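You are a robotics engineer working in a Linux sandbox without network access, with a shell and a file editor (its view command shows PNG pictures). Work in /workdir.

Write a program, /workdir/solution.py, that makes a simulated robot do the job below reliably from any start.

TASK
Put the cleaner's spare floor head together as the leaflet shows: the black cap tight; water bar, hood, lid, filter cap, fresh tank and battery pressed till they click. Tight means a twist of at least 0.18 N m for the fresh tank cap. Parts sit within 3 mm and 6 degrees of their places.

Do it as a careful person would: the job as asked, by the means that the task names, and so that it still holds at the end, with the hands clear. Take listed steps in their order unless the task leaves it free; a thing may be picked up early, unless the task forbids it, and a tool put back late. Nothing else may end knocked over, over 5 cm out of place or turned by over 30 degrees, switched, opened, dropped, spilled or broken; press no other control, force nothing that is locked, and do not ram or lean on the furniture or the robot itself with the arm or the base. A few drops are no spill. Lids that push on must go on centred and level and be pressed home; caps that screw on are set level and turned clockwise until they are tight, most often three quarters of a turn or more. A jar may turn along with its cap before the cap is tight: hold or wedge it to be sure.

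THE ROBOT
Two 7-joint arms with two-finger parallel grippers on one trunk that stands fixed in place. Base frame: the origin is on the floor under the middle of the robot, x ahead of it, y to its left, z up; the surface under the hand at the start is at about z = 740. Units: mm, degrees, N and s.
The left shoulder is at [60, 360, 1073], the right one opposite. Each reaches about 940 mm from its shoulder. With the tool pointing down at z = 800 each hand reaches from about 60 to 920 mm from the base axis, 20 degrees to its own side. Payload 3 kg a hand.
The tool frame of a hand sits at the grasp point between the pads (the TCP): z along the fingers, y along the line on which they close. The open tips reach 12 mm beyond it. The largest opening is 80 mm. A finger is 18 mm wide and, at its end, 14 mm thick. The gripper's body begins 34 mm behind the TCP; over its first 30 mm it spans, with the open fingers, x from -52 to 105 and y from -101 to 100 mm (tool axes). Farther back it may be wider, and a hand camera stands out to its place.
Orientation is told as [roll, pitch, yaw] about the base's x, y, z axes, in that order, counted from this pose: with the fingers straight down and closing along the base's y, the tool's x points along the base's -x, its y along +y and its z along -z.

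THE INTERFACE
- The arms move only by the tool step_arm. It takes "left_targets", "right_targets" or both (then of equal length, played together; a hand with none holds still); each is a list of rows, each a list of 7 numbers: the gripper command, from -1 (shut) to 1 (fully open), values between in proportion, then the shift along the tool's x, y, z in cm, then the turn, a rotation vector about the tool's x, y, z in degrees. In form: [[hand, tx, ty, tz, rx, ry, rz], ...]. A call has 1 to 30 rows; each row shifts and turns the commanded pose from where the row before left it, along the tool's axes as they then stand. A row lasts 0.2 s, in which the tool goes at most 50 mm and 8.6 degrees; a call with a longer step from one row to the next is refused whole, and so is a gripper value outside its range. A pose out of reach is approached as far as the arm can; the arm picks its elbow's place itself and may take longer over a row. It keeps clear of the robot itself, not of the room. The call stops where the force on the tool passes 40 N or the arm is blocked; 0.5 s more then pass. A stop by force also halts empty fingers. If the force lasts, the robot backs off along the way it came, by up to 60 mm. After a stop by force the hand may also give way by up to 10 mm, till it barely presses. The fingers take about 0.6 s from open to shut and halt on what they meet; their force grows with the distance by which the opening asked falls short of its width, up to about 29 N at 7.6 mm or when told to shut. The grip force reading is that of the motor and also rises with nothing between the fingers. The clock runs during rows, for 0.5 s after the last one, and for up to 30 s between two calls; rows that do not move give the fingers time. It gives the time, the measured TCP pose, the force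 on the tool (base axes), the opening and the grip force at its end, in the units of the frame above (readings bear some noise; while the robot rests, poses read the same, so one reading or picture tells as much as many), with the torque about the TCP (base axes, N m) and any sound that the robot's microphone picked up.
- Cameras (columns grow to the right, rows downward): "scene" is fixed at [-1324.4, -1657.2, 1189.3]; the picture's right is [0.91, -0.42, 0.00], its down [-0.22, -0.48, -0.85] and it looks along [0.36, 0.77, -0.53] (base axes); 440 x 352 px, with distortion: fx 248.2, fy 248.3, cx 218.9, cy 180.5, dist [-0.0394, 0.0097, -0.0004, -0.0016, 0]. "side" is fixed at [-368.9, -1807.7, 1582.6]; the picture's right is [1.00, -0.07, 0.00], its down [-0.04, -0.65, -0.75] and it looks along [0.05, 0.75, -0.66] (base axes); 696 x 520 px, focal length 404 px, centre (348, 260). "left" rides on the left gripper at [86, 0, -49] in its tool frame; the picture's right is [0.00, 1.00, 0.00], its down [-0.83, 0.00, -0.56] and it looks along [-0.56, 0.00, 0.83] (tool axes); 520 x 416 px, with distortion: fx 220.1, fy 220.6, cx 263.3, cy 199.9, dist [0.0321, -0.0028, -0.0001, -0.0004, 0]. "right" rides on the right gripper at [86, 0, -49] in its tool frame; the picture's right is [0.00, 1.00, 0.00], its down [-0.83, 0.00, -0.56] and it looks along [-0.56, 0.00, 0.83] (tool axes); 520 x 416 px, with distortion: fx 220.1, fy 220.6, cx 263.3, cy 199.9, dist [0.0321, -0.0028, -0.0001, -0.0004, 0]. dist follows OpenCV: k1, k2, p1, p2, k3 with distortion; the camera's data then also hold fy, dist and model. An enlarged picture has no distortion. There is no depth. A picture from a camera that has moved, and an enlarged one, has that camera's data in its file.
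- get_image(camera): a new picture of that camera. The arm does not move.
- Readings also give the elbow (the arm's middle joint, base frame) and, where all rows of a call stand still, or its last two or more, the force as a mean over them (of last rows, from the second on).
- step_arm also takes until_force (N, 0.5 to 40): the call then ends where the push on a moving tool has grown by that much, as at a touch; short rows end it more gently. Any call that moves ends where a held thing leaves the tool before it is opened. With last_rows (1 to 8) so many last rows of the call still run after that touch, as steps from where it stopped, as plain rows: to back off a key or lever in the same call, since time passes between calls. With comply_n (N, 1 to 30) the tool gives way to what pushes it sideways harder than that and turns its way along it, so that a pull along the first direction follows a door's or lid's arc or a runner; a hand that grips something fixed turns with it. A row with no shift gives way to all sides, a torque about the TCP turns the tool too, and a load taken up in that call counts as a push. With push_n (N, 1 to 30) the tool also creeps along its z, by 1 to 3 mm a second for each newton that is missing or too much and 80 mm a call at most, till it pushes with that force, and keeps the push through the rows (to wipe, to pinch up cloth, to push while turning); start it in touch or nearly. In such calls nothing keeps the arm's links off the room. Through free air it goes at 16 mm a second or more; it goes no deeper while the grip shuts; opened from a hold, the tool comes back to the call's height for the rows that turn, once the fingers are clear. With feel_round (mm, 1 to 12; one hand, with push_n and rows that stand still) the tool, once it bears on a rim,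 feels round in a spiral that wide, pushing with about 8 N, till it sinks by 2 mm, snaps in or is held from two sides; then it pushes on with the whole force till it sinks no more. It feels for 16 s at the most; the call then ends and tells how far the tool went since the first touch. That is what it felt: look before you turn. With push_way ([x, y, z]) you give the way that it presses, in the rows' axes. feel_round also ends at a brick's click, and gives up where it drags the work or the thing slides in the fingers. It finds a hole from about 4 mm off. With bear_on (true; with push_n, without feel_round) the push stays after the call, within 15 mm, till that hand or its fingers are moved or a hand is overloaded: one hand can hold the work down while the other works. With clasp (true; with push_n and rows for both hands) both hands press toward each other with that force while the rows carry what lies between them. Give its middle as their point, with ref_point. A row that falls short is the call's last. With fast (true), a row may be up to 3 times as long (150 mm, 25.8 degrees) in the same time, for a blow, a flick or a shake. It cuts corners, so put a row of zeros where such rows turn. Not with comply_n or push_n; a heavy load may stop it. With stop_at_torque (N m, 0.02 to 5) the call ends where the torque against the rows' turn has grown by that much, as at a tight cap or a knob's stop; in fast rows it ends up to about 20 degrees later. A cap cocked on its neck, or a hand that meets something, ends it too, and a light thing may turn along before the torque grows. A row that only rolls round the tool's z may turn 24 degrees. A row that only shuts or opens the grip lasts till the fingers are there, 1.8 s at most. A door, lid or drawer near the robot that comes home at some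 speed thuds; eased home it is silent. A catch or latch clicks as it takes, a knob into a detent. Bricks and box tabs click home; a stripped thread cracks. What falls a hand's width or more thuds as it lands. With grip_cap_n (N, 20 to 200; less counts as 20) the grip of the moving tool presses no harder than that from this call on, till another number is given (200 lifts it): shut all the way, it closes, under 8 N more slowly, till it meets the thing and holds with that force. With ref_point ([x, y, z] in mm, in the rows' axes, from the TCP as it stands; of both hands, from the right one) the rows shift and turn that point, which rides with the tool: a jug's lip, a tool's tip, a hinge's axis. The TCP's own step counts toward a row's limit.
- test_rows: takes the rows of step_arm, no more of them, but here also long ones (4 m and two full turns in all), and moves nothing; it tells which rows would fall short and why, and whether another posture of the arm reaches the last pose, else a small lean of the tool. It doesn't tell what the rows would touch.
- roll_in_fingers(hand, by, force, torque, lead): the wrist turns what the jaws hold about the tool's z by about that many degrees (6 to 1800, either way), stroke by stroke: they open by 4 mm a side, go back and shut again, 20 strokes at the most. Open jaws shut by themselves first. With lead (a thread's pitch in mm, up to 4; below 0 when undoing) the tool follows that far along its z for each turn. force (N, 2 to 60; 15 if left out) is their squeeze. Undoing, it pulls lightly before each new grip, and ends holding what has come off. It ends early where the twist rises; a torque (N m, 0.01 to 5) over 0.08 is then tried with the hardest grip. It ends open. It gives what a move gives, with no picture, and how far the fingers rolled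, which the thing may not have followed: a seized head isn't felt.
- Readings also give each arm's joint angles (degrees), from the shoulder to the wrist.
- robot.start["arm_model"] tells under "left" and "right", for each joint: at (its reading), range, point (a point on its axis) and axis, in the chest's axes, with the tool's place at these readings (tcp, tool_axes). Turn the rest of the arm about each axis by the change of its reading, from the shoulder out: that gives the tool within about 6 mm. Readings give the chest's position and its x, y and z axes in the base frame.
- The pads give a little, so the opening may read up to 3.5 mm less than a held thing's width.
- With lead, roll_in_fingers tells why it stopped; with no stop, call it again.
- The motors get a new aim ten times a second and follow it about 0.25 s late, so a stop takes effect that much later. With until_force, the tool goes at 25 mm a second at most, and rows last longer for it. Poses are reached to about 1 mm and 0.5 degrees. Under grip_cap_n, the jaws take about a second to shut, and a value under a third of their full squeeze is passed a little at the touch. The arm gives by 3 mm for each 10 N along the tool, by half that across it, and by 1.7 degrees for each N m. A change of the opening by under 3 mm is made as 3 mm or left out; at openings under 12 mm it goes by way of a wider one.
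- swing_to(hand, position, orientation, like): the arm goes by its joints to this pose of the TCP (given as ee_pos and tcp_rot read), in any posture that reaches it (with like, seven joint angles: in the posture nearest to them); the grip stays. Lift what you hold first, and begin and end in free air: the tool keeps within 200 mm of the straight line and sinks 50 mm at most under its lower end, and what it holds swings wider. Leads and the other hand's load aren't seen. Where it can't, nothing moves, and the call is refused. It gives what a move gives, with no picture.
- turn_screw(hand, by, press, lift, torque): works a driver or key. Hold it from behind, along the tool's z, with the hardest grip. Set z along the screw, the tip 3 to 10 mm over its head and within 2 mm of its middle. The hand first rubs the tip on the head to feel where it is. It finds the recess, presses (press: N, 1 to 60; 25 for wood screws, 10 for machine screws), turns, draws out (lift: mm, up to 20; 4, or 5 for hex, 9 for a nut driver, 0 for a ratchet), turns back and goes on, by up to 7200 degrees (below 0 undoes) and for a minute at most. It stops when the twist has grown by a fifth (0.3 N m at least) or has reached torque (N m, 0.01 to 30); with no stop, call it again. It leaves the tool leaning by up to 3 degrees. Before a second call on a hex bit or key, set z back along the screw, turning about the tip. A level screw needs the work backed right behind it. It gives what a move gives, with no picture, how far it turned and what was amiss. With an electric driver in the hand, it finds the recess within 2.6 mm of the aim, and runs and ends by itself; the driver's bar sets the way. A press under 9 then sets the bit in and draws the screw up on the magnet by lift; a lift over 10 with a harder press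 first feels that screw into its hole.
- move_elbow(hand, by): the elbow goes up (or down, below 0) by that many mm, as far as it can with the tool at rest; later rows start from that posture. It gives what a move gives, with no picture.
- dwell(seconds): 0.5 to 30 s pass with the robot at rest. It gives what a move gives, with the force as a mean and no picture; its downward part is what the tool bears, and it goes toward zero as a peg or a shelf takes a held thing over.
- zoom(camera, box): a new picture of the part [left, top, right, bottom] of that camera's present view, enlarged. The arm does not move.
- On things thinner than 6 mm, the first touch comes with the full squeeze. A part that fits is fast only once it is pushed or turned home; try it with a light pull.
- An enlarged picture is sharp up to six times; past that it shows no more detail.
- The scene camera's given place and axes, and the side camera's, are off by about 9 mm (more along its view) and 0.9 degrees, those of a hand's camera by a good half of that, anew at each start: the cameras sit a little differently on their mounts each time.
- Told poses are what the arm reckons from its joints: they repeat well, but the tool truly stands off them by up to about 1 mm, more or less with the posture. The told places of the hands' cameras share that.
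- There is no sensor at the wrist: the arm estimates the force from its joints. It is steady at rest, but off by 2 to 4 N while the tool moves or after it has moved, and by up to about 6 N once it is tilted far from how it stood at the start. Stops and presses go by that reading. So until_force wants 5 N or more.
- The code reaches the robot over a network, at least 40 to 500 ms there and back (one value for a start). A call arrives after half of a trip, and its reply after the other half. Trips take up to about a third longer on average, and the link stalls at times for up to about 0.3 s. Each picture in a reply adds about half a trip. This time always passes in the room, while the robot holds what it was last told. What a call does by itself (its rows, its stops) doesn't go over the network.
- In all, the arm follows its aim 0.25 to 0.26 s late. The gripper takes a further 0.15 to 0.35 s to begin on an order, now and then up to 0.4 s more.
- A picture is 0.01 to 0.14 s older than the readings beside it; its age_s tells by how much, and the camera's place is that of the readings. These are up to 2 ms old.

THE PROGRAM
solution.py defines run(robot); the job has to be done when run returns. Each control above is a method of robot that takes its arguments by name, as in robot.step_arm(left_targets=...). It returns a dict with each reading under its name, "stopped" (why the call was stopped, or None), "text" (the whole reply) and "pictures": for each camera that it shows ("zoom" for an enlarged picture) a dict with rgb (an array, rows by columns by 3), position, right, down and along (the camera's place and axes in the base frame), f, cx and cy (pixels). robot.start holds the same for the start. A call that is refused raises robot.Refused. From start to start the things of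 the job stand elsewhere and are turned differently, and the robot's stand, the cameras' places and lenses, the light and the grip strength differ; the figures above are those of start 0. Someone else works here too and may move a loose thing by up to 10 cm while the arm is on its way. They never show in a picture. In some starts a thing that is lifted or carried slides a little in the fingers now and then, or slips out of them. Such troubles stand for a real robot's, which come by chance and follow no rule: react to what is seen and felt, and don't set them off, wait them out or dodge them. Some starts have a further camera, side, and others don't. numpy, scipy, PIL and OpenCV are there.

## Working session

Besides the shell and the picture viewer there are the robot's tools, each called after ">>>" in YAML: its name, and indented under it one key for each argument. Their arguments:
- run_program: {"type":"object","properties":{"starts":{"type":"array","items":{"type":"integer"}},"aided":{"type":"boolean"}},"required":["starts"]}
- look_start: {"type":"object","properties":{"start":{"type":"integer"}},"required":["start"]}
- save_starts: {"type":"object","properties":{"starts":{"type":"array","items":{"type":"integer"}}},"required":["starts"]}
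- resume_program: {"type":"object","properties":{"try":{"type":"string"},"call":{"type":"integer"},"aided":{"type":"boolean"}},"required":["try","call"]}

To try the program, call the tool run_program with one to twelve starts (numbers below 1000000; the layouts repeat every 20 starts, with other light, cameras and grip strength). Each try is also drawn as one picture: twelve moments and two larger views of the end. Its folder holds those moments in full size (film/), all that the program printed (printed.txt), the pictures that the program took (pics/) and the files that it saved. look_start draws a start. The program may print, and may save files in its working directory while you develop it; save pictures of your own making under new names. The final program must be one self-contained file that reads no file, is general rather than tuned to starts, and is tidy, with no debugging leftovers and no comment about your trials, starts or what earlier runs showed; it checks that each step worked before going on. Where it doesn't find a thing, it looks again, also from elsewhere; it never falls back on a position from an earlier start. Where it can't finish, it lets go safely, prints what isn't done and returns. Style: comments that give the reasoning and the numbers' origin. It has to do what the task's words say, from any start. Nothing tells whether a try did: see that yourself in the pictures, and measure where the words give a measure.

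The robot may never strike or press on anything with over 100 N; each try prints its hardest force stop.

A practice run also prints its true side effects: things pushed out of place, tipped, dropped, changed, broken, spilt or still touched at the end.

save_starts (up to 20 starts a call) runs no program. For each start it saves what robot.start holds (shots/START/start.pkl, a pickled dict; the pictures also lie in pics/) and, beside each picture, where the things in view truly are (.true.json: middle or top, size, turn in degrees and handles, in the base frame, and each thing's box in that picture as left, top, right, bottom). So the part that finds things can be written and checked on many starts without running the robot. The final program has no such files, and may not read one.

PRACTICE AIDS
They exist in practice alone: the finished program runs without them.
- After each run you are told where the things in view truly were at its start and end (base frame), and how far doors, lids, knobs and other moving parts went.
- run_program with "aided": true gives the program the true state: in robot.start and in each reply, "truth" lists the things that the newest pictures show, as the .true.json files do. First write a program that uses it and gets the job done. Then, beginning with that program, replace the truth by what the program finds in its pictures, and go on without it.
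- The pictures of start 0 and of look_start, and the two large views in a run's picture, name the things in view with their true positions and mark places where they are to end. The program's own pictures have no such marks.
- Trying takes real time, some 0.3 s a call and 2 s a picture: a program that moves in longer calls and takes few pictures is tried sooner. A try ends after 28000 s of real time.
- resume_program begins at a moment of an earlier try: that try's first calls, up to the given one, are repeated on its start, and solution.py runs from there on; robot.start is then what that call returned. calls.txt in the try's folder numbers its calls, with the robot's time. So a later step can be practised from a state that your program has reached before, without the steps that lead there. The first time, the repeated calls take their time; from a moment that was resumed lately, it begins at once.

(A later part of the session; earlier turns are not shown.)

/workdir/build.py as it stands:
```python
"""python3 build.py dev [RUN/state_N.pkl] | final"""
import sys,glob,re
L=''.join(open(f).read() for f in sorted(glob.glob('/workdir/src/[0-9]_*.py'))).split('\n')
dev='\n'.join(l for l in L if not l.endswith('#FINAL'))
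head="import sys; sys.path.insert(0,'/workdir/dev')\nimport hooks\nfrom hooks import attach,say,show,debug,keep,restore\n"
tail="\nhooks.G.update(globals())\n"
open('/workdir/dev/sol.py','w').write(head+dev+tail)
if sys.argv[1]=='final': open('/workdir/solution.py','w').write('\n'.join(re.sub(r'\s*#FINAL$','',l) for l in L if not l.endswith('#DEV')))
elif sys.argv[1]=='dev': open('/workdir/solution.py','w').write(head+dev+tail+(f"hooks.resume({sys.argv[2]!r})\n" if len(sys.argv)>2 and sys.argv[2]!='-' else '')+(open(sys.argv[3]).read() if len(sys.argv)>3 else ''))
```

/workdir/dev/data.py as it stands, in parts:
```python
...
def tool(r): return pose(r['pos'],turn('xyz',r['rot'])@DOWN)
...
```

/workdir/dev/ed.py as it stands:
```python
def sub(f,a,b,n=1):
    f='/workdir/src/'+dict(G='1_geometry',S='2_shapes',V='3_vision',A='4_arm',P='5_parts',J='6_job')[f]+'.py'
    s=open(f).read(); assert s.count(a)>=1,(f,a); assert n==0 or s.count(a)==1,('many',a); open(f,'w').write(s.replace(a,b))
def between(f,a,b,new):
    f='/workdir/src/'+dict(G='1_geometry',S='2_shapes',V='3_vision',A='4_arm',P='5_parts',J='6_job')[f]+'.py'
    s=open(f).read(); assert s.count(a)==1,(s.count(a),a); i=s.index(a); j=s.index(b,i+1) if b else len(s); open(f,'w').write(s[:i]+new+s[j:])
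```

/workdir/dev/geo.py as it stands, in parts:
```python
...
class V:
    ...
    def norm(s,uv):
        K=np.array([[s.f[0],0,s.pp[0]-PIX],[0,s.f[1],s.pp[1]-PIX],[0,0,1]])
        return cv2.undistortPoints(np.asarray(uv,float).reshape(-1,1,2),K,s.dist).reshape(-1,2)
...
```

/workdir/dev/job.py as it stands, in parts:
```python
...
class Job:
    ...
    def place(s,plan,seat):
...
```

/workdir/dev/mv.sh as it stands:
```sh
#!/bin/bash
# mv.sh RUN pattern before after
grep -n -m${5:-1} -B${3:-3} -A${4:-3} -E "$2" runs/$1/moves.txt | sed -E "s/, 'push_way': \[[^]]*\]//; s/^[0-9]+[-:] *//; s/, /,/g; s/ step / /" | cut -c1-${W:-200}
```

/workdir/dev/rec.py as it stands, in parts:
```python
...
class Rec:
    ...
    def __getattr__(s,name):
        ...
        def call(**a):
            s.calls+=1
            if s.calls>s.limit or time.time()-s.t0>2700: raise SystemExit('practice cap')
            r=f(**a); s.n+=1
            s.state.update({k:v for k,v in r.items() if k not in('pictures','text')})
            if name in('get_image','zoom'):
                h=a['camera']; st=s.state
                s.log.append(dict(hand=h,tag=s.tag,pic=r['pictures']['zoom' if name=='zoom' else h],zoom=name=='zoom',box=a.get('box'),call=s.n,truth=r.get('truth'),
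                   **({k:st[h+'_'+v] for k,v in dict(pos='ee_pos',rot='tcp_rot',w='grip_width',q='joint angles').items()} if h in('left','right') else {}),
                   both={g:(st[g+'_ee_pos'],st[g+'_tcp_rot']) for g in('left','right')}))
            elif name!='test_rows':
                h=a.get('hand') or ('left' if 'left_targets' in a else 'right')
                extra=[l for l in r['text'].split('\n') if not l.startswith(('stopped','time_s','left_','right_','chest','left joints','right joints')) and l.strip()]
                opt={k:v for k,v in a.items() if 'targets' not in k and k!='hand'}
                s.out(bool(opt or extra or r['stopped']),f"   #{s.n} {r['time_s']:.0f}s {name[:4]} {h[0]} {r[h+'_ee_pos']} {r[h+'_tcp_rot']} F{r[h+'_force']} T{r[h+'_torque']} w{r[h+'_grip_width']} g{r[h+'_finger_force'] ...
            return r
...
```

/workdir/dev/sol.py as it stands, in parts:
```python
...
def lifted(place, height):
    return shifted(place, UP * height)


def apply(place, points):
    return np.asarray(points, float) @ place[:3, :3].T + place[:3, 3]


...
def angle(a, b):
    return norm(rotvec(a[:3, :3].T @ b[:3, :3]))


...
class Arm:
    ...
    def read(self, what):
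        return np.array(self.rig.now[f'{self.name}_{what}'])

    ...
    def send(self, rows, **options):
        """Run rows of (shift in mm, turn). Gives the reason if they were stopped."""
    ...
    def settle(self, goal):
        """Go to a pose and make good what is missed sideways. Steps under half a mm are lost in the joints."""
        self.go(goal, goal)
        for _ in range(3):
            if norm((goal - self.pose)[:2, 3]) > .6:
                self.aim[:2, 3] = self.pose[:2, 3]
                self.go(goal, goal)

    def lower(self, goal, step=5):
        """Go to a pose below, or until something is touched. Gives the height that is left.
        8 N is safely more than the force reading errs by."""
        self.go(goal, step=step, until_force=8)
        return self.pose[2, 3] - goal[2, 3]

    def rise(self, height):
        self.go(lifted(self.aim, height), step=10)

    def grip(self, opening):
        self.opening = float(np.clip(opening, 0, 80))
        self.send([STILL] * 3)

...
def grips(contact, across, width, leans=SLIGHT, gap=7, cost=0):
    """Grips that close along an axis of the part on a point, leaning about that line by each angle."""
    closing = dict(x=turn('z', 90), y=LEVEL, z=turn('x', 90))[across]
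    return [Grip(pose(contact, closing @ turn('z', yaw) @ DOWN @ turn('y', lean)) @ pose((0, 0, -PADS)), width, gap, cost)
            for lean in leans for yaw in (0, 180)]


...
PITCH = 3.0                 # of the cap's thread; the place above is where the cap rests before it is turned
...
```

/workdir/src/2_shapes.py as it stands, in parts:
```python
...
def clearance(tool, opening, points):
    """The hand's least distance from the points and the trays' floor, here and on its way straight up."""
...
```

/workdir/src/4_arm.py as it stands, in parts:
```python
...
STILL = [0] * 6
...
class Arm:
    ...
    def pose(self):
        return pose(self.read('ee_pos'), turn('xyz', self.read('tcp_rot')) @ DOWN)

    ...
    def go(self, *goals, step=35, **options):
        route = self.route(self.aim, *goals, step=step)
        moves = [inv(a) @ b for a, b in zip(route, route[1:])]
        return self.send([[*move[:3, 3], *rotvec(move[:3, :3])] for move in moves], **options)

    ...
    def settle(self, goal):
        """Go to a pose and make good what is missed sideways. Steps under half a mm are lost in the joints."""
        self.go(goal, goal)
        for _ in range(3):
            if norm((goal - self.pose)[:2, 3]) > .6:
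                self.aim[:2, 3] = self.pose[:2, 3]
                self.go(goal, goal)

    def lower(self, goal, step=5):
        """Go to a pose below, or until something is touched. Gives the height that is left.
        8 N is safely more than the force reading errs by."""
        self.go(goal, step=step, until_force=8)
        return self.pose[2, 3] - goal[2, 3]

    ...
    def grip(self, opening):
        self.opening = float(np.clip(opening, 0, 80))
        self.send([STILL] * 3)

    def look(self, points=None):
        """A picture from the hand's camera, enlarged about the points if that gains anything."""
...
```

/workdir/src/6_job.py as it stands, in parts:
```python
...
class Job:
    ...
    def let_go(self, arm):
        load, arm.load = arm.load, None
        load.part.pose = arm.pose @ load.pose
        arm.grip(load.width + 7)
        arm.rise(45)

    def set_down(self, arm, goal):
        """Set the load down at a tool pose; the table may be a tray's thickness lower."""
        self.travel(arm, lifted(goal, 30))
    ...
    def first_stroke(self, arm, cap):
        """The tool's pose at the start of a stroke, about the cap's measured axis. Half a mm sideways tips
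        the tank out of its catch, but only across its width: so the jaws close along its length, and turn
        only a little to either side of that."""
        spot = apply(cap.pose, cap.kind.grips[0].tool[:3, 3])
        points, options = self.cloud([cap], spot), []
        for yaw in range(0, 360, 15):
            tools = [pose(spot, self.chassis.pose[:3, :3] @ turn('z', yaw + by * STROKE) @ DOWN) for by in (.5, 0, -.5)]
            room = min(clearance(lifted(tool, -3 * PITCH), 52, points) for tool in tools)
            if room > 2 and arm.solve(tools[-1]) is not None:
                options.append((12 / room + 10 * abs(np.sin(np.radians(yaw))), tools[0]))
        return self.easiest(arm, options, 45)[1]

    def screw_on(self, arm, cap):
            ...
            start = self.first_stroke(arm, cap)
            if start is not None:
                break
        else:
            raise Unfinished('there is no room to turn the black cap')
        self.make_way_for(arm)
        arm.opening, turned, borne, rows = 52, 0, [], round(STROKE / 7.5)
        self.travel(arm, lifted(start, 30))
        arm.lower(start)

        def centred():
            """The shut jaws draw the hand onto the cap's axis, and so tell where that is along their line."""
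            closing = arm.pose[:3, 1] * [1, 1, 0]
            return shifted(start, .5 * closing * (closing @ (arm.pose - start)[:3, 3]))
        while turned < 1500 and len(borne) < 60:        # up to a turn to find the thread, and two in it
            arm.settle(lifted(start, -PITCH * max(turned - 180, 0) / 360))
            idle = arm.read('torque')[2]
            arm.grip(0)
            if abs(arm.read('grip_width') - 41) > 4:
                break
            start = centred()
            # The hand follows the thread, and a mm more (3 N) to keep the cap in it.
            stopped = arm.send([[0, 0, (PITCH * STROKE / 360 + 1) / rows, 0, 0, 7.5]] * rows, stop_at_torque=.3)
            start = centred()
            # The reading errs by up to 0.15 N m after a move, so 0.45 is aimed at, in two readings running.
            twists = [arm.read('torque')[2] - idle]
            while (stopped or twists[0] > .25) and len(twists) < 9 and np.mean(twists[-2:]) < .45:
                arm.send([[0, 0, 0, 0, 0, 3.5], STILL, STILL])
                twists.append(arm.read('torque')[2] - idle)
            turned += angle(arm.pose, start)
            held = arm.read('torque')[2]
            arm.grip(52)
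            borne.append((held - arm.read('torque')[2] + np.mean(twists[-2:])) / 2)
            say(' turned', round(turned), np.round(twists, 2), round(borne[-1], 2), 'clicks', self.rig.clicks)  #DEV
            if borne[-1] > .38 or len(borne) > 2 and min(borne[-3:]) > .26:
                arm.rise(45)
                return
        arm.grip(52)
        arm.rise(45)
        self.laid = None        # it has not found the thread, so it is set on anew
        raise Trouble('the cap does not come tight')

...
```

```bash
cd /workdir; python3 dev/summ.py 028; grep -v '^   #' runs/028*/moves.txt | cut -c1-150 | head -24
```

```text
028_start33 | wheel:again wheel 0.25 [663.1 204. | <TROUBLE wheel the jaws did not close on it> | wheel:again wheel 0.23 [605.1  28. | <TROUBLE wheel it is not where it was> | sieve:short8.2 | cap:#427pop | <ALL DONE 968.2 clicks 6> | [' turned 1099 [0.17 0.21 0.47 0.34 0.44 0.8 ] 0.66 clicks 5']
resumed /workdir/runs/026_start33/state_1.pkl
[step 1 at call 39, 50 s]
wheel left cost 7.4 pick [643.9 270.8 769.4   0.    0.1 -18.8] place [611.   31.  772.9   0.    0.  -30. ] room 10 10
 seen [ 0.3 -1.1 -0.3 -0.   0.1  1.1] 0.79 0.74 [0.82 0.78]
 again wheel 0.25 [663.1 204.4 764.1   0.9  -0.2 148.3]
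TROUBLE wheel the jaws did not close on it
wheel left cost 8.9 pick [ 659.4  201.   783.8   22.5   -6.4 -137.1] place [ 611.2   30.9  787.5   -0.4    0.7 -121.7] room 6.6 10
 seen [-0.7 -1.2 -0.3 -0.   0.5 -0.7] 0.68 0.54 [0.67 0.46]
wheel left cost 4.6 pick [ 611.8   31.1  784.2   -0.    -0.  -121.5] place [558.7  91.4 790.4   0.1   0.    1.9] room 10 6.0
 seen [ 4.3  2.9 -0.  -0.   0.   0.2] 0.59 0.48 [0.64 0.57]
 again wheel 0.23 [605.1  28.9 764.2  -0.4   0.2 149. ]
TROUBLE wheel it is not where it was
wheel left cost 4.5 pick [ 605.    28.9  784.7    0.     0.  -121. ] place [558.7  91.4 790.4   0.1   0.    1.9] room 10 6.0
 seen [-0.2 -2.3 -0.4  0.  -0.3 -0.3] 0.62 0.48 [0.59 0.6 ]
 held [-0.1  0.1  0.1 -0.7  0.4 -0.3] 0.7 wide [-1.5  0.2  4.1] 0.7
 seat [-0.6 -0.2 -0.2] 0.68
 short 0.3 off [-0.5 -0.6] drop 7.0
 check [ 0.5 -0.7  1.1  0.1 -0.   0.3] 0.65 0.66 free [ 0.7 -2.8  4.1 -0.1 -0.8 -0.2] 0.58
[step 2 at call 112, 171 s]
roller left cost 4.4 pick [406.9 258.2 775.5   0.    0.  -90.4] place [346.1 -76.8 789.3   0.1   0.1 -87.9] room 10 6.0
 seen [ 0.5 -0.9  0.  -0.1 -0.6  0.7] 0.71 0.69 [0.75 0.76]
 held [ 1.  -0.1 -0.3  0.  -0.3  0.5] 0.49 wide [ 1.1 -0.8 -0.8] 0.45
 seat [-0.3  0.8  0.7] 0.61
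 short -0.1 off [0.1 0. ] drop 17.0
```

```bash
cd /workdir; W=150 dev/mv.sh 028_start33 'heard: pop' 7 6 1 | sed "s/{'stop_at_torque': 0.3}/TURN/"; grep -c turned runs/028_start33/moves.txt; grep -A5 '^cap' runs/028_start33/moves.txt | grep -v '^   #'
```

```text
#421 776s l [451.0,87.7,862.2] [-0.1,0.0,-72.7] F[1.3,2.0,-0.3] T[-0.41,0.12,0.08] w51.8 g0.1   
#422 779s l [451.1,87.8,862.2] [-0.2,0.0,-72.7] F[1.6,1.9,-0.3] T[-0.39,0.15,0.08] w41.3 g31.6   
#423 780s l [451.1,87.8,861.9] [-0.1,-0.1,-102.7] F[1.0,1.0,1.3] T[-0.28,0.33,0.18] w41.3 g32.4 TURN  
#424 782s l [451.3,87.8,861.0] [-0.1,-0.1,-102.7] F[2.1,0.8,-1.6] T[-0.26,0.31,0.14] w52.3 g0.1   
turned 471 [0.1] 0.07 clicks 5
#425 784s l [451.8,88.1,861.7] [0.3,0.1,-73.1] F[2.7,1.3,-0.1] T[-0.56,0.22,0.25] w52.3 g0.1   
#426 784s l [451.0,87.5,862.0] [0.3,0.1,-73.2] F[3.0,1.2,-0.4] T[-0.52,0.26,0.31] w52.3 g0.0   
#427 786s l [450.6,88.2,862.1] [0.4,-0.4,-73.2] F[2.5,0.3,0.1] T[-0.35,0.31,0.22] w41.3 g31.9   heard: pop 
#428 788s l [450.7,87.9,861.8] [0.3,-0.1,-103.1] F[2.8,1.7,2.9] T[-0.33,0.24,0.27] w41.3 g32.1 TURN  
#429 789s l [450.8,87.7,861.0] [0.3,-0.1,-103.2] F[3.0,0.9,-0.3] T[-0.33,0.31,0.29] w52.2 g0.0   heard: snap 
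turned 501 [-0.04] -0.03 clicks 5
#430 791s l [450.7,87.9,861.2] [-0.1,-0.3,-72.9] F[2.9,1.1,-0.1] T[-0.38,0.22,0.24] w52.2 g0.1   
#431 793s l [450.9,87.7,861.3] [0.1,0.0,-73.0] F[1.1,2.0,0.8] T[-0.55,0.11,0.07] w41.0 g31.7   
#432 794s l [450.7,87.7,861.1] [0.1,0.1,-102.9] F[1.8,1.6,3.7] T[-0.3,0.37,0.23] w41.0 g31.8 TURN  
36
cap left cost 2.7 pick [573.  214.  765.9   0.    0.1 -60.8] place [451.1  87.6 870.6  -0.1  -0.1 -58. ] room 9.9 7.9
 seen [ 0.7  1.6  0.1 -0.7 -0.3 -0.6] 0.7 0.62 [0.49 0.67]
```

```bash
cd /workdir; grep -n "    cap=\|    fresh=" -A3 src/2_shapes.py; cp src/6_job.py dev/job_before_strokes.py; cat > dev/e.py <<'E'
from ed import *
sub('J','''        spot = apply(cap.pose, cap.kind.grips[0].tool[:3, 3])
''','''        spot = apply(cap.pose, (0, 0, 13))      # the fingertips level with its rim: it stays in the pads as it sinks
''')
sub('J','''min(clearance(lifted(tool, -3 * PITCH), 52, points) for tool in tools)''','''min(clearance(tool, 52, points) for tool in tools)''')
between('J','''        arm.lower(start)

        def centred''','''            # The reading errs by''','''        arm.lower(start)
        arm.settle(start)
        # From here on only the wrist's last joint moves, since the others never come back to quite the same
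        # place. The pads take up the quarter mm by which the cap sinks in a stroke.
        while turned < 1500 and len(borne) < 60:        # up to a turn to find the thread, and two in it
            idle, free = arm.read('torque')[2], arm.pose
            arm.grip(0)
            if abs(arm.read('grip_width') - 41) > 4:
                break
            drawn = (inv(free) @ arm.pose)[1, 3]        # the shut jaws draw the hand towards the cap's axis
            stopped = arm.send([[0, 0, 0, 0, 0, 7.5]] * rows, stop_at_torque=.3)
''')
sub('J','''            turned += angle(arm.pose, start)
''','''            stroke = angle(arm.pose, start)
            turned += stroke
''')
sub('J','''                arm.rise(45)
                return
        arm.grip(52)''','''                arm.rise(45)
                return
            arm.send([[0, 0, 0, 0, 0, -stroke / 4]] * 4 + [[0, drawn if abs(drawn) > .35 else 0, 0, 0, 0, 0]])
        arm.grip(52)''')
sub('J',"say(' turned', round(turned),","say(' turned', round(turned), round(drawn, 1), np.round((arm.pose - start)[:3, 3], 1),")
E
python3 dev/e.py; python3 build.py dev 026; grep -n "def screw_on" -A48 src/6_job.py
```

```text
174:    fresh=Model([block(25.7, 47.6, 7, [(0, 0), (0, 23.7)], 'base'),
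175-                 block(25.7, 47.6, 7, [(0, 23.7), (0, 66.9), (3.1, 70)], 'milk', (False, True)),
176-                 lathe([(16.8, 70), (16.8, 87.2), (14.1, 87.2), (14.1, 70.1)], 'milk', OPEN).at((0, -23, 0))]),
177-    sieve=Model([lathe([(13.4, 0), (13.4, 15), (16.4, 15), (16.4, 23), (12.8, 23), (11.8, 22), (11.8, 2)],
--
179:    cap=Model([lathe([(21, 0), (21, 25.5), (20.5, 26)], 'black')]),
180-    battery=Model([block(22.1, 30.1, 4.5, [(0, 0), (0, 40)], 'base'),
181-                   block(22.1, 30.1, 4.5, [(0, 40), (0, 46.1), (1.9, 48)], 'grey', (False, True)),
182-                   *(box(-9.9, 9.9, y - 2.8, y + 2.8, 48, 48.3, 'teal') for y in (-19, 19))]))
571:    def screw_on(self, arm, cap):
572-        """Turn the cap clockwise, stroke by stroke, until it bears well over the 0.18 N m asked."""
573-        for arm in sorted(self.arms, key=lambda other: other is not arm):
574-            start = self.first_stroke(arm, cap)
575-            if start is not None:
576-                break
577-        else:
578-            raise Unfinished('there is no room to turn the black cap')
579-        self.make_way_for(arm)
580-        arm.opening, turned, borne, rows = 52, 0, [], round(STROKE / 7.5)
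581-        self.travel(arm, lifted(start, 30))
582-        arm.lower(start)
583-        arm.settle(start)
584-        # From here on only the wrist's last joint moves, since the others never come back to quite the same
585-        # place. The pads take up the quarter mm by which the cap sinks in a stroke.
586-        while turned < 1500 and len(borne) < 60:        # up to a turn to find the thread, and two in it
587-            idle, free = arm.read('torque')[2], arm.pose
588-            arm.grip(0)
589-            if abs(arm.read('grip_width') - 41) > 4:
590-                break
591-            drawn = (inv(free) @ arm.pose)[1, 3]        # the shut jaws draw the hand towards the cap's axis
592-            stopped = arm.send([[0, 0, 0, 0, 0, 7.5]] * rows, stop_at_torque=.3)
593-            # The reading errs by up to 0.15 N m after a move, so 0.45 is aimed at, in two readings running.
594-            twists = [arm.read('torque')[2] - idle]
595-            while (stopped or twists[0] > .25) and len(twists) < 9 and np.mean(twists[-2:]) < .45:
596-                arm.send([[0, 0, 0, 0, 0, 3.5], STILL, STILL])
597-                twists.append(arm.read('torque')[2] - idle)
598-            stroke = angle(arm.pose, start)
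599-            turned += stroke
600-            held = arm.read('torque')[2]
601-            arm.grip(52)
602-            borne.append((held - arm.read('torque')[2] + np.mean(twists[-2:])) / 2)
603-            say(' turned', round(turned), round(drawn, 1), np.round((arm.pose - start)[:3, 3], 1), np.round(twists, 2), round(borne[-1], 2), 'clicks', self.rig.clicks)  #DEV
604-            if borne[-1] > .38 or len(borne) > 2 and min(borne[-3:]) > .26:
605-                arm.rise(45)
606-                return
607-            arm.send([[0, 0, 0, 0, 0, -stroke / 4]] * 4 + [[0, drawn if abs(drawn) > .35 else 0, 0, 0, 0, 0]])
608-        arm.grip(52)
609-        arm.rise(45)
610-        self.laid = None        # it has not found the thread, so it is set on anew
611-        raise Trouble('the cap does not come tight')
612-
613-    # ---- the steps
614-
615-    def bring(self, key, seat, holder):
616-        """Take a part of this kind to its seat or a move nearer to that, from wherever things now are."""
617-        for part in self.loose(key):
618-            if part.pose is None:
619-                self.find_all([part], True, (30, -50))
```

>>> resume_program:
  try: "026_start22"
  call: 289
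  aided: true

```text
start 22: the program ran to its end; ended at 955 s after 197 calls; force stops 2, the hardest at 40 N; side effects: none; picture: runs/029_start22/film.png
truly, at the start (base frame, mm): floor head chassis middle [476.0, 152.0, 778.0], turned 99.0 degrees; rear wheel middle [756.0, 427.0, 762.0], turned 109.0 degrees; short roller middle [379.0, 409.0, 767.0], turned -90.0 degrees; lint comb middle [519.0, 409.0, 758.0], turned -90.0 degrees; rear wheel middle [699.0, 468.0, 762.0], turned -34.0 degrees; short roller middle [456.0, 409.0, 767.0], turned -90.0 degrees; lint comb middle [561.0, 409.0, 758.0], turned -90.0 degrees; small dirty-water tank middle [607.0, -85.0, 783.0], turned -88.0 degrees; dirt basket middle [616.0, -263.0, 777.0], turned -88.0 degrees; red float middle [416.0, -157.0, 756.0], turned 87.0 degrees; foam filter middle [427.0, -84.0, 755.0], turned -88.0 degrees; inlet sieve middle [422.0, -214.0, 755.0], turned -88.0 degrees; water bar middle [354.0, -197.0, 755.0], turned -95.0 degrees; roller hood middle [502.0, 550.0, 763.0], turned 0.0 degrees; dirty tank lid middle [488.0, -268.0, 757.0], turned -88.0 degrees; filter cap middle [499.0, -83.0, 757.0], turned -88.0 degrees
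truly, at the end (base frame, mm): floor head chassis middle [475.0, 152.0, 778.0], turned 98.0 degrees; rear wheel middle [373.0, 44.0, 763.0], turned 98.0 degrees; rear wheel middle [347.0, 226.0, 763.0], turned -82.0 degrees; small dirty-water tank middle [431.0, 238.0, 801.0], turned -82.0 degrees; inlet sieve middle [479.0, 59.0, 846.0], turned -34.0 degrees; water bar middle [513.0, 157.0, 776.0], turned -82.0 degrees; roller hood middle [569.0, 165.0, 799.0], turned 98.0 degrees; dirty tank lid middle [431.0, 238.0, 848.0], turned -82.0 degrees; filter cap middle [431.0, 238.0, 863.0], turned -48.0 degrees; small fresh-water tank middle [456.0, 56.0, 806.0], turned 98.0 degrees; fresh tank cap middle [479.0, 59.0, 847.0], turned -133.0 degrees; battery pack middle [461.0, 150.0, 786.0], turned -82.0 degrees; parts tray middle [502.0, 465.0, 746.0], turned -90.0 degrees
ALL DONE 949.8 clicks 6
```

```bash
cd /workdir; python3 dev/summ.py 029; grep turned runs/029*/moves.txt | cut -c8-90 | awk 'NR<8||NR%4==0||NR>33'
```

```text
029_start22 | cap:#354pop stops so far: 1, th | cap:#390pop stops so far: 1, th | <ALL DONE 949.8 clicks 6> | [' turned 1093 0.3 [-2.2 -1.2 -0.1] [0.07 0.64 0.85] 0.69 clicks 5']
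 30 0.2 [-0.2 -0.1 -0.1] [0.14] 0.08 clicks 5
 60 -0.3 [-0.1 -0.1 -0.2] [0.02] -0.01 clicks 5
 90 0.1 [-0.1 -0.2 -0. ] [-0.2] -0.12 clicks 5
 120 0.0 [-0.4  0.1  0.3] [-0.21] -0.19 clicks 5
 150 -0.4 [-0.1  0.3 -0.2] [-0.09] -0.04 clicks 5
 180 0.1 [-0.7 -0.5 -0.5] [0.08] 0.03 clicks 5
 210 0.0 [-0.8 -0.6  0.5] [0.01] 0.08 clicks 5
 240 -0.1 [-0.2 -0.2  0.2] [0.11] 0.04 clicks 5
 360 0.3 [-0.5 -0.2  0.1] [-0.01] 0.01 clicks 5
 480 0.2 [-0.8  0.1 -0.3] [0.2] 0.11 clicks 5
 600 0.1 [-2.  -0.1  0.4] [-0.12] -0.1 clicks 5
 720 -0.6 [-1.2 -0.8 -0.1] [0.06] 0.03 clicks 5
 868 -0.2 [-2.  -0.5 -0.3] [0.19] 0.08 clicks 5
 988 0.2 [-2.8 -1.4  0.5] [-0.01] 0.12 clicks 5
 1048 0.2 [-2.6 -1.3  0.6] [-0.08] -0.12 clicks 5
 1078 0.1 [-2.5 -1.1  0.2] [0.23] 0.15 clicks 5
 1093 0.3 [-2.2 -1.2 -0.1] [0.07 0.64 0.85] 0.69 clicks 5
```

```bash
cd /workdir; W=170 dev/mv.sh 029_start22 'passed its limit' 3 1 2
```

```text
#299 619s l [480.7,59.7,881.1] [0.4,-1.3,-96.1] F[0.1,0.7,0.5] T[-0.55,-0.08,0.09] w40.9 g36.1   
#300 620s l [481.0,59.5,870.0] [0.1,-1.6,-96.1] F[-0.2,-0.9,2.3] T[-0.22,-0.13,0.19] w40.9 g35.9 {'until_force': 8}  
short -0.3 off [-0.1  0.1] drop 6.0
#301 621s l [481.1,59.6,869.9] [0.1,-1.6,-96.1] F[0.0,-1.5,2.1] T[-0.17,-0.29,0.13] w48.8 g0.0  STOP stopped in row 1 (left hand): the force on the tool passed its limit 
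#302 623s l [481.0,59.6,915.6] [0.1,-1.6,-96.1] F[-0.8,0.6,-0.5] T[-0.35,-0.26,-0.17] w48.8 g0.0   stops so far: 1,the hardest at 40 N 
--
#481 943s r [461.2,150.6,826.9] [0.3,-0.1,140.2] F[-1.7,-1.3,15.3] T[-0.42,0.36,0.15] w0.0 g28.7 {'push_n': 15}  stops so far: 1,the hardest at 40 N 
#482 945s r [460.8,150.6,826.3] [0.2,-0.1,140.2] F[-1.8,-1.5,18.8] T[-0.52,0.36,0.27] w0.0 g27.8 {'push_n': 19}  stops so far: 1,the hardest at 40 N 
#483 947s r [460.7,150.2,822.4] [0.1,-0.1,140.1] F[-4.6,-5.0,23.8] T[-0.36,0.3,0.26] w0.0 g27.6 {'push_n': 23}  heard: snap stops so far: 1,the hardest at 40 N 
#484 948s r [460.8,150.4,822.4] [0.2,0.0,140.1] F[-1.0,-0.9,3.5] T[-0.13,0.01,0.06] w9.9 g0.0  STOP stopped in row 1 (right hand): the force on the tool passed its limit 
pressed 0.2 True
```

```bash
cd /workdir; sed -i "s/str(r\['stopped'\])\[:90\]/str(r['stopped'])[:400 if 'limit' in r['stopped'] else 90]/" dev/rec.py; cat > solution.py <<'E'
def run(robot):
    print({k:v for k,v in robot.start.items() if k in('stopped','text')})
E
```

```text
(no output)
```

>>> resume_program:
  try: "029_start22"
  call: 301
  aided: true

```text
start 22: the program ran to its end; ended at 621 s after 0 calls; force stops 1, the hardest at 40 N; side effects: none; picture: runs/030_start22/film.png
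truly, at the start (base frame, mm): floor head chassis middle [476.0, 152.0, 778.0], turned 99.0 degrees; rear wheel middle [756.0, 427.0, 762.0], turned 109.0 degrees; short roller middle [379.0, 409.0, 767.0], turned -90.0 degrees; lint comb middle [519.0, 409.0, 758.0], turned -90.0 degrees; rear wheel middle [699.0, 468.0, 762.0], turned -34.0 degrees; short roller middle [456.0, 409.0, 767.0], turned -90.0 degrees; lint comb middle [561.0, 409.0, 758.0], turned -90.0 degrees; small dirty-water tank middle [607.0, -85.0, 783.0], turned -88.0 degrees; dirt basket middle [616.0, -263.0, 777.0], turned -88.0 degrees; red float middle [416.0, -157.0, 756.0], turned 87.0 degrees; foam filter middle [427.0, -84.0, 755.0], turned -88.0 degrees; inlet sieve middle [422.0, -214.0, 755.0], turned -88.0 degrees; water bar middle [354.0, -197.0, 755.0], turned -95.0 degrees; roller hood middle [502.0, 550.0, 763.0], turned 0.0 degrees; dirty tank lid middle [488.0, -268.0, 757.0], turned -88.0 degrees; filter cap middle [499.0, -83.0, 757.0], turned -88.0 degrees
truly, at the end (base frame, mm): floor head chassis middle [476.0, 152.0, 778.0], turned 99.0 degrees; rear wheel middle [375.0, 43.0, 763.0], turned 99.0 degrees; rear wheel middle [347.0, 226.0, 763.0], turned -81.0 degrees; small dirty-water tank middle [431.0, 239.0, 801.0], turned -81.0 degrees; inlet sieve middle [481.0, 60.0, 847.0], turned -32.0 degrees; water bar middle [514.0, 158.0, 776.0], turned -81.0 degrees; roller hood middle [570.0, 167.0, 799.0], turned 99.0 degrees; dirty tank lid middle [431.0, 239.0, 848.0], turned -81.0 degrees; filter cap middle [431.0, 239.0, 863.0], turned -48.0 degrees; small fresh-water tank middle [459.0, 57.0, 806.0], turned 99.0 degrees; fresh tank cap middle [481.0, 60.0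, 857.0], turned -117.0 degrees; battery pack middle [504.0, -171.0, 768.0], turned -88.0 degrees; parts tray middle [513.0, -179.0, 747.0], turned -88.0 degrees; small floor wash bottle middle [512.0, -123.0, 563.0], turned -90.0 degrees; long roller middle [618.0, -130.0, 573.0], turned -90.0 degrees; leaflet middle [849.0, 163.0, 873.0], turned -88.0 degrees
{'stopped': 'stopped in row 1 (left hand): the force on the tool passed its limit at 40 N (the readings are from after the stop); the commanded pose is now the measured one', 'text': "time_s: 621.1\nleft_ee_pos: [481.1, 59.8, 870.0]\nleft_tcp_rot: [0.1, -1.6, -96.1]\nleft_force: [0.0, -1.5, 2.1]\nleft_mean force: [-0.88, -0.84, 3.43]\nleft_torque: [-0.17, -0.29, 0.13]\nleft_grip_width: 48.8\nleft_finger_force: 0.0\nleft_joint angles: [22.5, 14.1, 12.4, 134.8, -3.1, 30.6, -59.0]\nleft_elbow: [197.1, 284.0, 1359.9]\nright_ee_pos: [399.7, -499.9, 1080.7]\nright_tcp_rot: [0.2, -0.1, 0.0]\nright_force: [0.7, 0.3, 1.0]\nright_mean force: [1.01, 0.2, 0.87]\nright_torque: [-0.11, 0.09, 0.0]\nright_grip_width: 79.8\nright_finger_force: 0.0\nright_joint angles: [3.1, -35.7, -23.1, 148.6, -14.3, 65.5, -10.0]\nright_elbow: [-61.0, -399.1, 1374.1]\nleft joints allow a turn about the tool's z of: [190.0, -190.0]\nchest position: [0.0, -0.1, 1073.0]\nchest axes: [[1.0, 0.0, 0.0], [0.0, 1.0, 0.0], [0.0, 0.0, 1.0]]\nstops so far: 1, the hardest at 40 N\nstopped in row 1 (left hand): the force on the tool passed its limit at 40 N (the readings are from after the stop); the commanded pose is now the measured one"}
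```

```bash
cd /workdir; cp dev/job_before_strokes.py src/6_job.py; cat > dev/e.py <<'E'
from ed import *
between('A','''        self.go(goal, goal)
        for _ in range(3):''','''    def lower(''','''        for _ in range(4):
            self.go(*[goal] * 4)        # the last rows stand still, and let the arm come to rest
            if norm((goal - self.pose)[:2, 3]) < .6:
                break
            self.aim[:2, 3] = self.pose[:2, 3]

''')
sub('A','''        self.send([STILL] * 3)

''','''        if self.send([STILL] * 3):      # a stop by force halts the fingers too
            self.send([STILL] * 3)

''')
E
python3 dev/e.py; python3 build.py dev -; grep -n "def settle" -A10 src/4_arm.py
```

```text
166:    def settle(self, goal):
167-        """Go to a pose and make good what is missed sideways. Steps under half a mm are lost in the joints."""
168-        for _ in range(4):
169-            self.go(*[goal] * 4)        # the last rows stand still, and let the arm come to rest
170-            if norm((goal - self.pose)[:2, 3]) < .6:
171-                break
172-            self.aim[:2, 3] = self.pose[:2, 3]
173-
174-    def lower(self, goal, step=5):
175-        """Go to a pose below, or until something is touched. Gives the height that is left.
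176-        8 N is safely more than the force reading errs by."""
```

>>> run_program:
  starts: [41,43,46,47,48,49]
  aided: true

```text
start 41: the program ran to its end; ended at 952 s after 504 calls; force stops 0; side effects: none; picture: runs/031_start41/film.png
truly, at the start (base frame, mm): floor head chassis middle [518.0, 59.0, 778.0], turned 2.0 degrees; rear wheel middle [692.0, 323.0, 762.0], turned 9.0 degrees; short roller middle [381.0, 309.0, 767.0], turned -90.0 degrees; lint comb middle [519.0, 309.0, 758.0], turned -90.0 degrees; rear wheel middle [623.0, 323.0, 766.0], turned -90.0 degrees; short roller middle [458.0, 309.0, 767.0], turned -90.0 degrees; lint comb middle [561.0, 309.0, 758.0], turned -90.0 degrees; small dirty-water tank middle [578.0, -185.0, 783.0], turned -91.0 degrees; dirt basket middle [602.0, -353.0, 777.0], turned -90.0 degrees; red float middle [420.0, -233.0, 756.0], turned -90.0 degrees; foam filter middle [420.0, -167.0, 755.0], turned -90.0 degrees; inlet sieve middle [410.0, -297.0, 755.0], turned -90.0 degrees; water bar middle [340.0, -214.0, 755.0], turned 92.0 degrees; roller hood middle [502.0, 450.0, 763.0], turned 0.0 degrees; dirty tank lid middle [474.0, -353.0, 757.0], turned -90.0 degrees; filter cap middle [492.0, -169.0, 757.0], turned -90.0 degrees
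truly, at the end (base frame, mm): floor head chassis middle [518.0, 59.0, 778.0], turned 2.0 degrees; rear wheel middle [422.0, 171.0, 763.0], turned 2.0 degrees; short roller middle [455.0, -46.0, 765.0], turned -178.0 degrees; lint comb middle [589.0, -5.0, 776.0], turned 2.0 degrees; rear wheel middle [606.0, 179.0, 763.0], turned -178.0 degrees; short roller middle [591.0, -40.0, 765.0], turned 2.0 degrees; lint comb middle [453.0, -10.0, 776.0], turned -178.0 degrees; small dirty-water tank middle [609.0, 95.0, 801.0], turned 2.0 degrees; dirt basket middle [609.0, 96.0, 799.0], turned -178.0 degrees; red float middle [610.0, 95.0, 782.0], turned -27.0 degrees; foam filter middle [610.0, 95.0, 860.0], turned -111.0 degrees; inlet sieve middle [425.0, 64.0, 846.0], turned -42.0 degrees; water bar middle [520.0, 21.0, 776.0], turned -178.0 degrees; roller hood middle [522.0, -36.0, 799.0], turned 2.0 degrees; dirty tank lid middle [609.0, 95.0, 848.0], turned 2.0 degrees; filter cap middle [609.0, 95.0, 863.0], turned -104.0 degrees
TROUBLE foam it slipped from the fingers
ALL DONE 947.1 clicks 6

start 43: the program ran to its end; ended at 917 s after 488 calls; force stops 0; side effects: none; picture: runs/031_start43/film.png
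truly, at the start (base frame, mm): floor head chassis middle [500.0, 145.0, 778.0], turned 98.0 degrees; rear wheel middle [623.0, 477.0, 766.0], turned -90.0 degrees; short roller middle [381.0, 409.0, 767.0], turned -90.0 degrees; lint comb middle [519.0, 409.0, 758.0], turned -90.0 degrees; rear wheel middle [696.0, 453.0, 762.0], turned -163.0 degrees; short roller middle [458.0, 409.0, 767.0], turned -90.0 degrees; lint comb middle [561.0, 409.0, 758.0], turned -90.0 degrees; small dirty-water tank middle [614.0, -85.0, 783.0], turned -89.0 degrees; dirt basket middle [620.0, -263.0, 777.0], turned -89.0 degrees; red float middle [435.0, -147.0, 756.0], turned -89.0 degrees; foam filter middle [434.0, -81.0, 755.0], turned -89.0 degrees; inlet sieve middle [427.0, -211.0, 755.0], turned -89.0 degrees; water bar middle [380.0, -180.0, 757.0], turned -89.0 degrees; roller hood middle [502.0, 550.0, 763.0], turned 0.0 degrees; dirty tank lid middle [492.0, -266.0, 757.0], turned -89.0 degrees; filter cap middle [506.0, -81.0, 757.0], turned -89.0 degrees
truly, at the end (base frame, mm): floor head chassis middle [499.0, 144.0, 778.0], turned 97.0 degrees; rear wheel middle [372.0, 221.0, 763.0], turned -83.0 degrees; short roller middle [610.0, 89.0, 765.0], turned -83.0 degrees; lint comb middle [557.0, 221.0, 776.0], turned -82.0 degrees; rear wheel middle [397.0, 39.0, 763.0], turned 97.0 degrees; short roller middle [592.0, 225.0, 765.0], turned -83.0 degrees; lint comb middle [575.0, 86.0, 776.0], turned -82.0 degrees; small dirty-water tank middle [456.0, 231.0, 801.0], turned -83.0 degrees; dirt basket middle [456.0, 231.0, 799.0], turned -83.0 degrees; red float middle [457.0, 231.0, 782.0], turned -112.0 degrees; foam filter middle [457.0, 231.0, 861.0],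 turned -47.0 degrees; inlet sieve middle [503.0, 51.0, 846.0], turned 18.0 degrees; water bar middle [537.0, 149.0, 776.0], turned -83.0 degrees; roller hood middle [593.0, 157.0, 799.0], turned 97.0 degrees; dirty tank lid middle [456.0, 231.0, 848.0], turned -83.0 degrees; filter cap middle [456.0, 231.0, 863.0], turned -52.0 degrees
TROUBLE basket the jaws did not close on it
ALL DONE 912.0 clicks 6

start 46: the program ran to its end; ended at 882 s after 495 calls; force stops 0; side effects: none; picture: runs/031_start46/film.png
truly, at the start (base frame, mm): floor head chassis middle [459.0, 94.0, 778.0], turned -86.0 degrees; rear wheel middle [546.0, 395.0, 766.0], turned -5.0 degrees; short roller middle [331.0, 359.0, 767.0], turned -90.0 degrees; lint comb middle [469.0, 359.0, 758.0], turned -90.0 degrees; rear wheel middle [650.0, 450.0, 762.0], turned -150.0 degrees; short roller middle [408.0, 359.0, 767.0], turned -90.0 degrees; lint comb middle [511.0, 359.0, 758.0], turned -90.0 degrees; small dirty-water tank middle [548.0, -123.0, 783.0], turned -88.0 degrees; dirt basket middle [557.0, -301.0, 777.0], turned -88.0 degrees; red float middle [370.0, -188.0, 756.0], turned -88.0 degrees; foam filter middle [368.0, -122.0, 755.0], turned -88.0 degrees; inlet sieve middle [363.0, -253.0, 755.0], turned -88.0 degrees; water bar middle [292.0, -247.0, 755.0], turned -75.0 degrees; roller hood middle [452.0, 500.0, 763.0], turned 0.0 degrees; dirty tank lid middle [429.0, -306.0, 757.0], turned -88.0 degrees; filter cap middle [440.0, -122.0, 757.0], turned -88.0 degrees
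truly, at the end (base frame, mm): floor head chassis middle [458.0, 94.0, 778.0], turned -86.0 degrees; short roller middle [352.0, 155.0, 765.0], turned -86.0 degrees; lint comb middle [396.0, 21.0, 776.0], turned -86.0 degrees; rear wheel middle [580.0, 11.0, 763.0], turned -86.0 degrees; short roller middle [362.0, 18.0, 765.0], turned -86.0 degrees; small dirty-water tank middle [497.0, 5.0, 801.0], turned -86.0 degrees; dirt basket middle [497.0, 5.0, 799.0], turned -86.0 degrees; red float middle [497.0, 5.0, 782.0], turned -125.0 degrees; foam filter middle [497.0, 5.0, 860.0], turned -112.0 degrees; inlet sieve middle [461.0, 186.0, 847.0], turned -41.0 degrees; water bar middle [420.0, 91.0, 776.0], turned -86.0 degrees; roller hood middle [363.0, 87.0, 799.0], turned -86.0 degrees; dirty tank lid middle [497.0, 5.0, 848.0], turned -86.0 degrees; filter cap middle [497.0, 5.0, 863.0], turned -129.0 degrees; small fresh-water tank middle [483.0, 188.0, 806.0], turned -86.0 degrees; fresh tank cap middle [461.0, 186.0, 848.0], turned -149.0 degrees
ALL DONE 878.4 clicks 6

start 47: the program ran to its end; ended at 1112 s after 474 calls; force stops 0; side effects: none; picture: runs/031_start47/film.png
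truly, at the start (base frame, mm): floor head chassis middle [429.0, 133.0, 778.0], turned -4.0 degrees; rear wheel middle [433.0, 596.0, 766.0], turned 0.0 degrees; short roller middle [502.0, 354.0, 767.0], turned 0.0 degrees; lint comb middle [502.0, 492.0, 758.0], turned 0.0 degrees; rear wheel middle [487.0, 596.0, 766.0], turned 0.0 degrees; short roller middle [502.0, 431.0, 767.0], turned 0.0 degrees; lint comb middle [645.0, 509.0, 754.0], turned -129.0 degrees; small dirty-water tank middle [577.0, -88.0, 783.0], turned -90.0 degrees; dirt basket middle [578.0, -266.0, 777.0], turned -90.0 degrees; red float middle [397.0, -144.0, 756.0], turned -90.0 degrees; foam filter middle [397.0, -78.0, 755.0], turned -90.0 degrees; inlet sieve middle [386.0, -208.0, 755.0], turned -90.0 degrees; water bar middle [341.0, -176.0, 757.0], turned -90.0 degrees; roller hood middle [361.0, 475.0, 763.0], turned 90.0 degrees; dirty tank lid middle [450.0, -265.0, 757.0], turned -90.0 degrees; filter cap middle [469.0, -81.0, 757.0], turned -90.0 degrees
truly, at the end (base frame, mm): floor head chassis middle [429.0, 134.0, 778.0], turned -4.0 degrees; rear wheel middle [346.0, 256.0, 763.0], turned -4.0 degrees; short roller middle [353.0, 36.0, 765.0], turned 176.0 degrees; lint comb middle [491.0, 62.0, 776.0], turned -4.0 degrees; rear wheel middle [529.0, 242.0, 763.0], turned -4.0 degrees; short roller middle [489.0, 27.0, 765.0], turned -4.0 degrees; lint comb middle [356.0, 72.0, 776.0], turned 176.0 degrees; small dirty-water tank middle [523.0, 159.0, 801.0], turned 176.0 degrees; dirt basket middle [523.0, 160.0, 799.0], turned -4.0 degrees; red float middle [522.0, 159.0, 782.0], turned -46.0 degrees; foam filter middle [523.0, 159.0, 860.0], turned -50.0 degrees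; water bar middle [426.0, 96.0, 776.0], turned -4.0 degrees; roller hood middle [422.0, 39.0, 799.0], turned -4.0 degrees; dirty tank lid middle [523.0, 159.0, 848.0], turned -4.0 degrees; filter cap middle [523.0, 159.0, 863.0], turned -50.0 degrees; small fresh-water tank middle [339.0, 172.0, 806.0], turned -5.0 degrees
ALL DONE 1106.4 clicks 6

start 48: the program ran to its end; ended at 943 s after 476 calls; force stops 0; side effects: none; picture: runs/031_start48/film.png
truly, at the start (base frame, mm): floor head chassis middle [413.0, 44.0, 778.0], turned 6.0 degrees; rear wheel middle [573.0, 377.0, 766.0], turned -90.0 degrees; short roller middle [331.0, 309.0, 767.0], turned -90.0 degrees; lint comb middle [469.0, 309.0, 758.0], turned -90.0 degrees; rear wheel middle [573.0, 323.0, 766.0], turned -90.0 degrees; short roller middle [408.0, 309.0, 767.0], turned -90.0 degrees; lint comb middle [511.0, 309.0, 758.0], turned -90.0 degrees; small dirty-water tank middle [685.0, -239.0, 779.0], turned -112.0 degrees; dirt basket middle [546.0, -359.0, 777.0], turned -91.0 degrees; red float middle [367.0, -235.0, 756.0], turned -91.0 degrees; foam filter middle [369.0, -169.0, 755.0], turned -91.0 degrees; inlet sieve middle [375.0, -293.0, 755.0], turned -16.0 degrees; water bar middle [311.0, -266.0, 757.0], turned -91.0 degrees; roller hood middle [452.0, 450.0, 763.0], turned 0.0 degrees; dirty tank lid middle [419.0, -356.0, 757.0], turned -91.0 degrees; filter cap middle [441.0, -173.0, 757.0], turned -91.0 degrees
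truly, at the end (base frame, mm): floor head chassis middle [413.0, 44.0, 778.0], turned 5.0 degrees; rear wheel middle [494.0, 169.0, 763.0], turned -175.0 degrees; short roller middle [354.0, -64.0, 765.0], turned -175.0 degrees; short roller middle [490.0, -51.0, 765.0], turned -175.0 degrees; small dirty-water tank middle [502.0, 85.0, 801.0], turned 5.0 degrees; dirt basket middle [502.0, 86.0, 799.0], turned -175.0 degrees; red float middle [502.0, 85.0, 782.0], turned 154.0 degrees; foam filter middle [502.0, 85.0, 860.0], turned -132.0 degrees; inlet sieve middle [321.0, 45.0, 847.0], turned 34.0 degrees; water bar middle [417.0, 6.0, 776.0], turned -175.0 degrees; roller hood middle [422.0, -50.0, 799.0], turned 5.0 degrees; dirty tank lid middle [502.0, 85.0, 848.0], turned 5.0 degrees; filter cap middle [502.0, 85.0, 863.0], turned -101.0 degrees; small fresh-water tank middle [319.0, 67.0, 806.0], turned 5.0 degrees; fresh tank cap middle [321.0, 45.0, 848.0], turned -121.0 degrees; battery pack middle [412.0, 58.0, 786.0], turned -175.0 degrees
ALL DONE 937.8 clicks 6

start 49: the program ran to its end; ended at 1159 s after 490 calls; force stops 1, the hardest at 40 N; side effects: none; picture: runs/031_start49/film.png
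truly, at the start (base frame, mm): floor head chassis middle [428.0, 135.0, 778.0], turned -91.0 degrees; rear wheel middle [544.0, 439.0, 766.0], turned 5.0 degrees; short roller middle [331.0, 409.0, 767.0], turned -90.0 degrees; lint comb middle [469.0, 409.0, 758.0], turned -90.0 degrees; rear wheel middle [643.0, 393.0, 762.0], turned 164.0 degrees; short roller middle [408.0, 409.0, 767.0], turned -90.0 degrees; lint comb middle [511.0, 409.0, 758.0], turned -90.0 degrees; small dirty-water tank middle [542.0, -74.0, 783.0], turned -89.0 degrees; dirt basket middle [547.0, -252.0, 777.0], turned -89.0 degrees; red float middle [363.0, -135.0, 756.0], turned -89.0 degrees; foam filter middle [362.0, -69.0, 755.0], turned -89.0 degrees; inlet sieve middle [354.0, -200.0, 755.0], turned -89.0 degrees; water bar middle [308.0, -168.0, 757.0], turned -89.0 degrees; roller hood middle [452.0, 550.0, 763.0], turned 0.0 degrees; dirty tank lid middle [419.0, -254.0, 757.0], turned -89.0 degrees; filter cap middle [434.0, -70.0, 757.0], turned -89.0 degrees
truly, at the end (base frame, mm): floor head chassis middle [428.0, 135.0, 778.0], turned -91.0 degrees; rear wheel middle [545.0, 225.0, 763.0], turned 89.0 degrees; lint comb middle [360.0, 69.0, 776.0], turned -91.0 degrees; rear wheel middle [542.0, 40.0, 763.0], turned -92.0 degrees; short roller middle [325.0, 69.0, 765.0], turned -91.0 degrees; lint comb middle [363.0, 205.0, 776.0], turned -91.0 degrees; small dirty-water tank middle [459.0, 43.0, 801.0], turned 89.0 degrees; dirt basket middle [459.0, 43.0, 799.0], turned -91.0 degrees; red float middle [459.0, 42.0, 782.0], turned -132.0 degrees; foam filter middle [459.0, 43.0, 860.0], turned -119.0 degrees; inlet sieve middle [440.0, 227.0, 846.0], turned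 -46.0 degrees; water bar middle [390.0, 136.0, 776.0], turned -91.0 degrees; roller hood middle [333.0, 137.0, 799.0], turned -91.0 degrees; dirty tank lid middle [459.0, 43.0, 848.0], turned -91.0 degrees; filter cap middle [459.0, 43.0, 863.0], turned -105.0 degrees; small fresh-water tank middle [462.0, 226.0, 806.0], turned -91.0 degrees
ALL DONE 1154.2 clicks 6
```

```bash
cd /workdir; python3 dev/summ.py 031
```

```text
031_start41 | <TROUBLE foam it slipped from the fingers> | foam:again foam 0.76 [ 389.8 -154 | cap:#334pop | <ALL DONE 947.1 clicks 6> | [' turned 1088 [0.3  0.59 0.91] 0.76 clicks 5']
031_start43 | basket:again basket 0.51 [ 600.4 -2 | <TROUBLE basket the jaws did not close on it> | float:check0.0 | filter_cap:held[0.2, 0.0, -0.1, -0.0, 6.0, -0.2] | filter_cap:short11.5 | filter_cap:pushed 11.5 False | cap:#336pop | <ALL DONE 912.0 clicks 6> | [' turned 1088 [0.26 0.36 0.56] 0.49 clicks 5']
031_start46 | wheel:check[-0.5, -1.5, 2.1, 0.5, -0.4, -0.2] | wheel:check[-0.5, -1.3, 2.2, 0.3, -0.4, -0.1] | bar:held[2.7, 0.3, -0.5, 0.4, -1.9, -0.2] | <ALL DONE 878.4 clicks 6> | [' turned 1097 [-0.12  0.3   0.19  0.24  0.47  0.55] 0.57 clicks 5']
031_start47 | cap:#428pop | <ALL DONE 1106.4 clicks 6> | [' turned 1091 [-0.18  0.47  0.75] 0.68 clicks 5']
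031_start48 | <ALL DONE 937.8 clicks 6> | [' turned 1090 [-0.18  0.84  0.48] 0.6 clicks 5']
031_start49 | bar:held[1.2, 0.0, 2.3, 0.2, 0.0, 0.2] | float:check0.0 | filter_cap:seat0.41 | sieve:short7.1 | sieve:short10.0 | sieve:#283pop | sieve:felt 1.8 off [-1.6  6. ] | <ALL DONE 1154.2 clicks 6> | [' turned 1098 [-0.08  0.32  0.27  0.12  0.34  0.55  0.6 ] 0.62 clicks 5']
```

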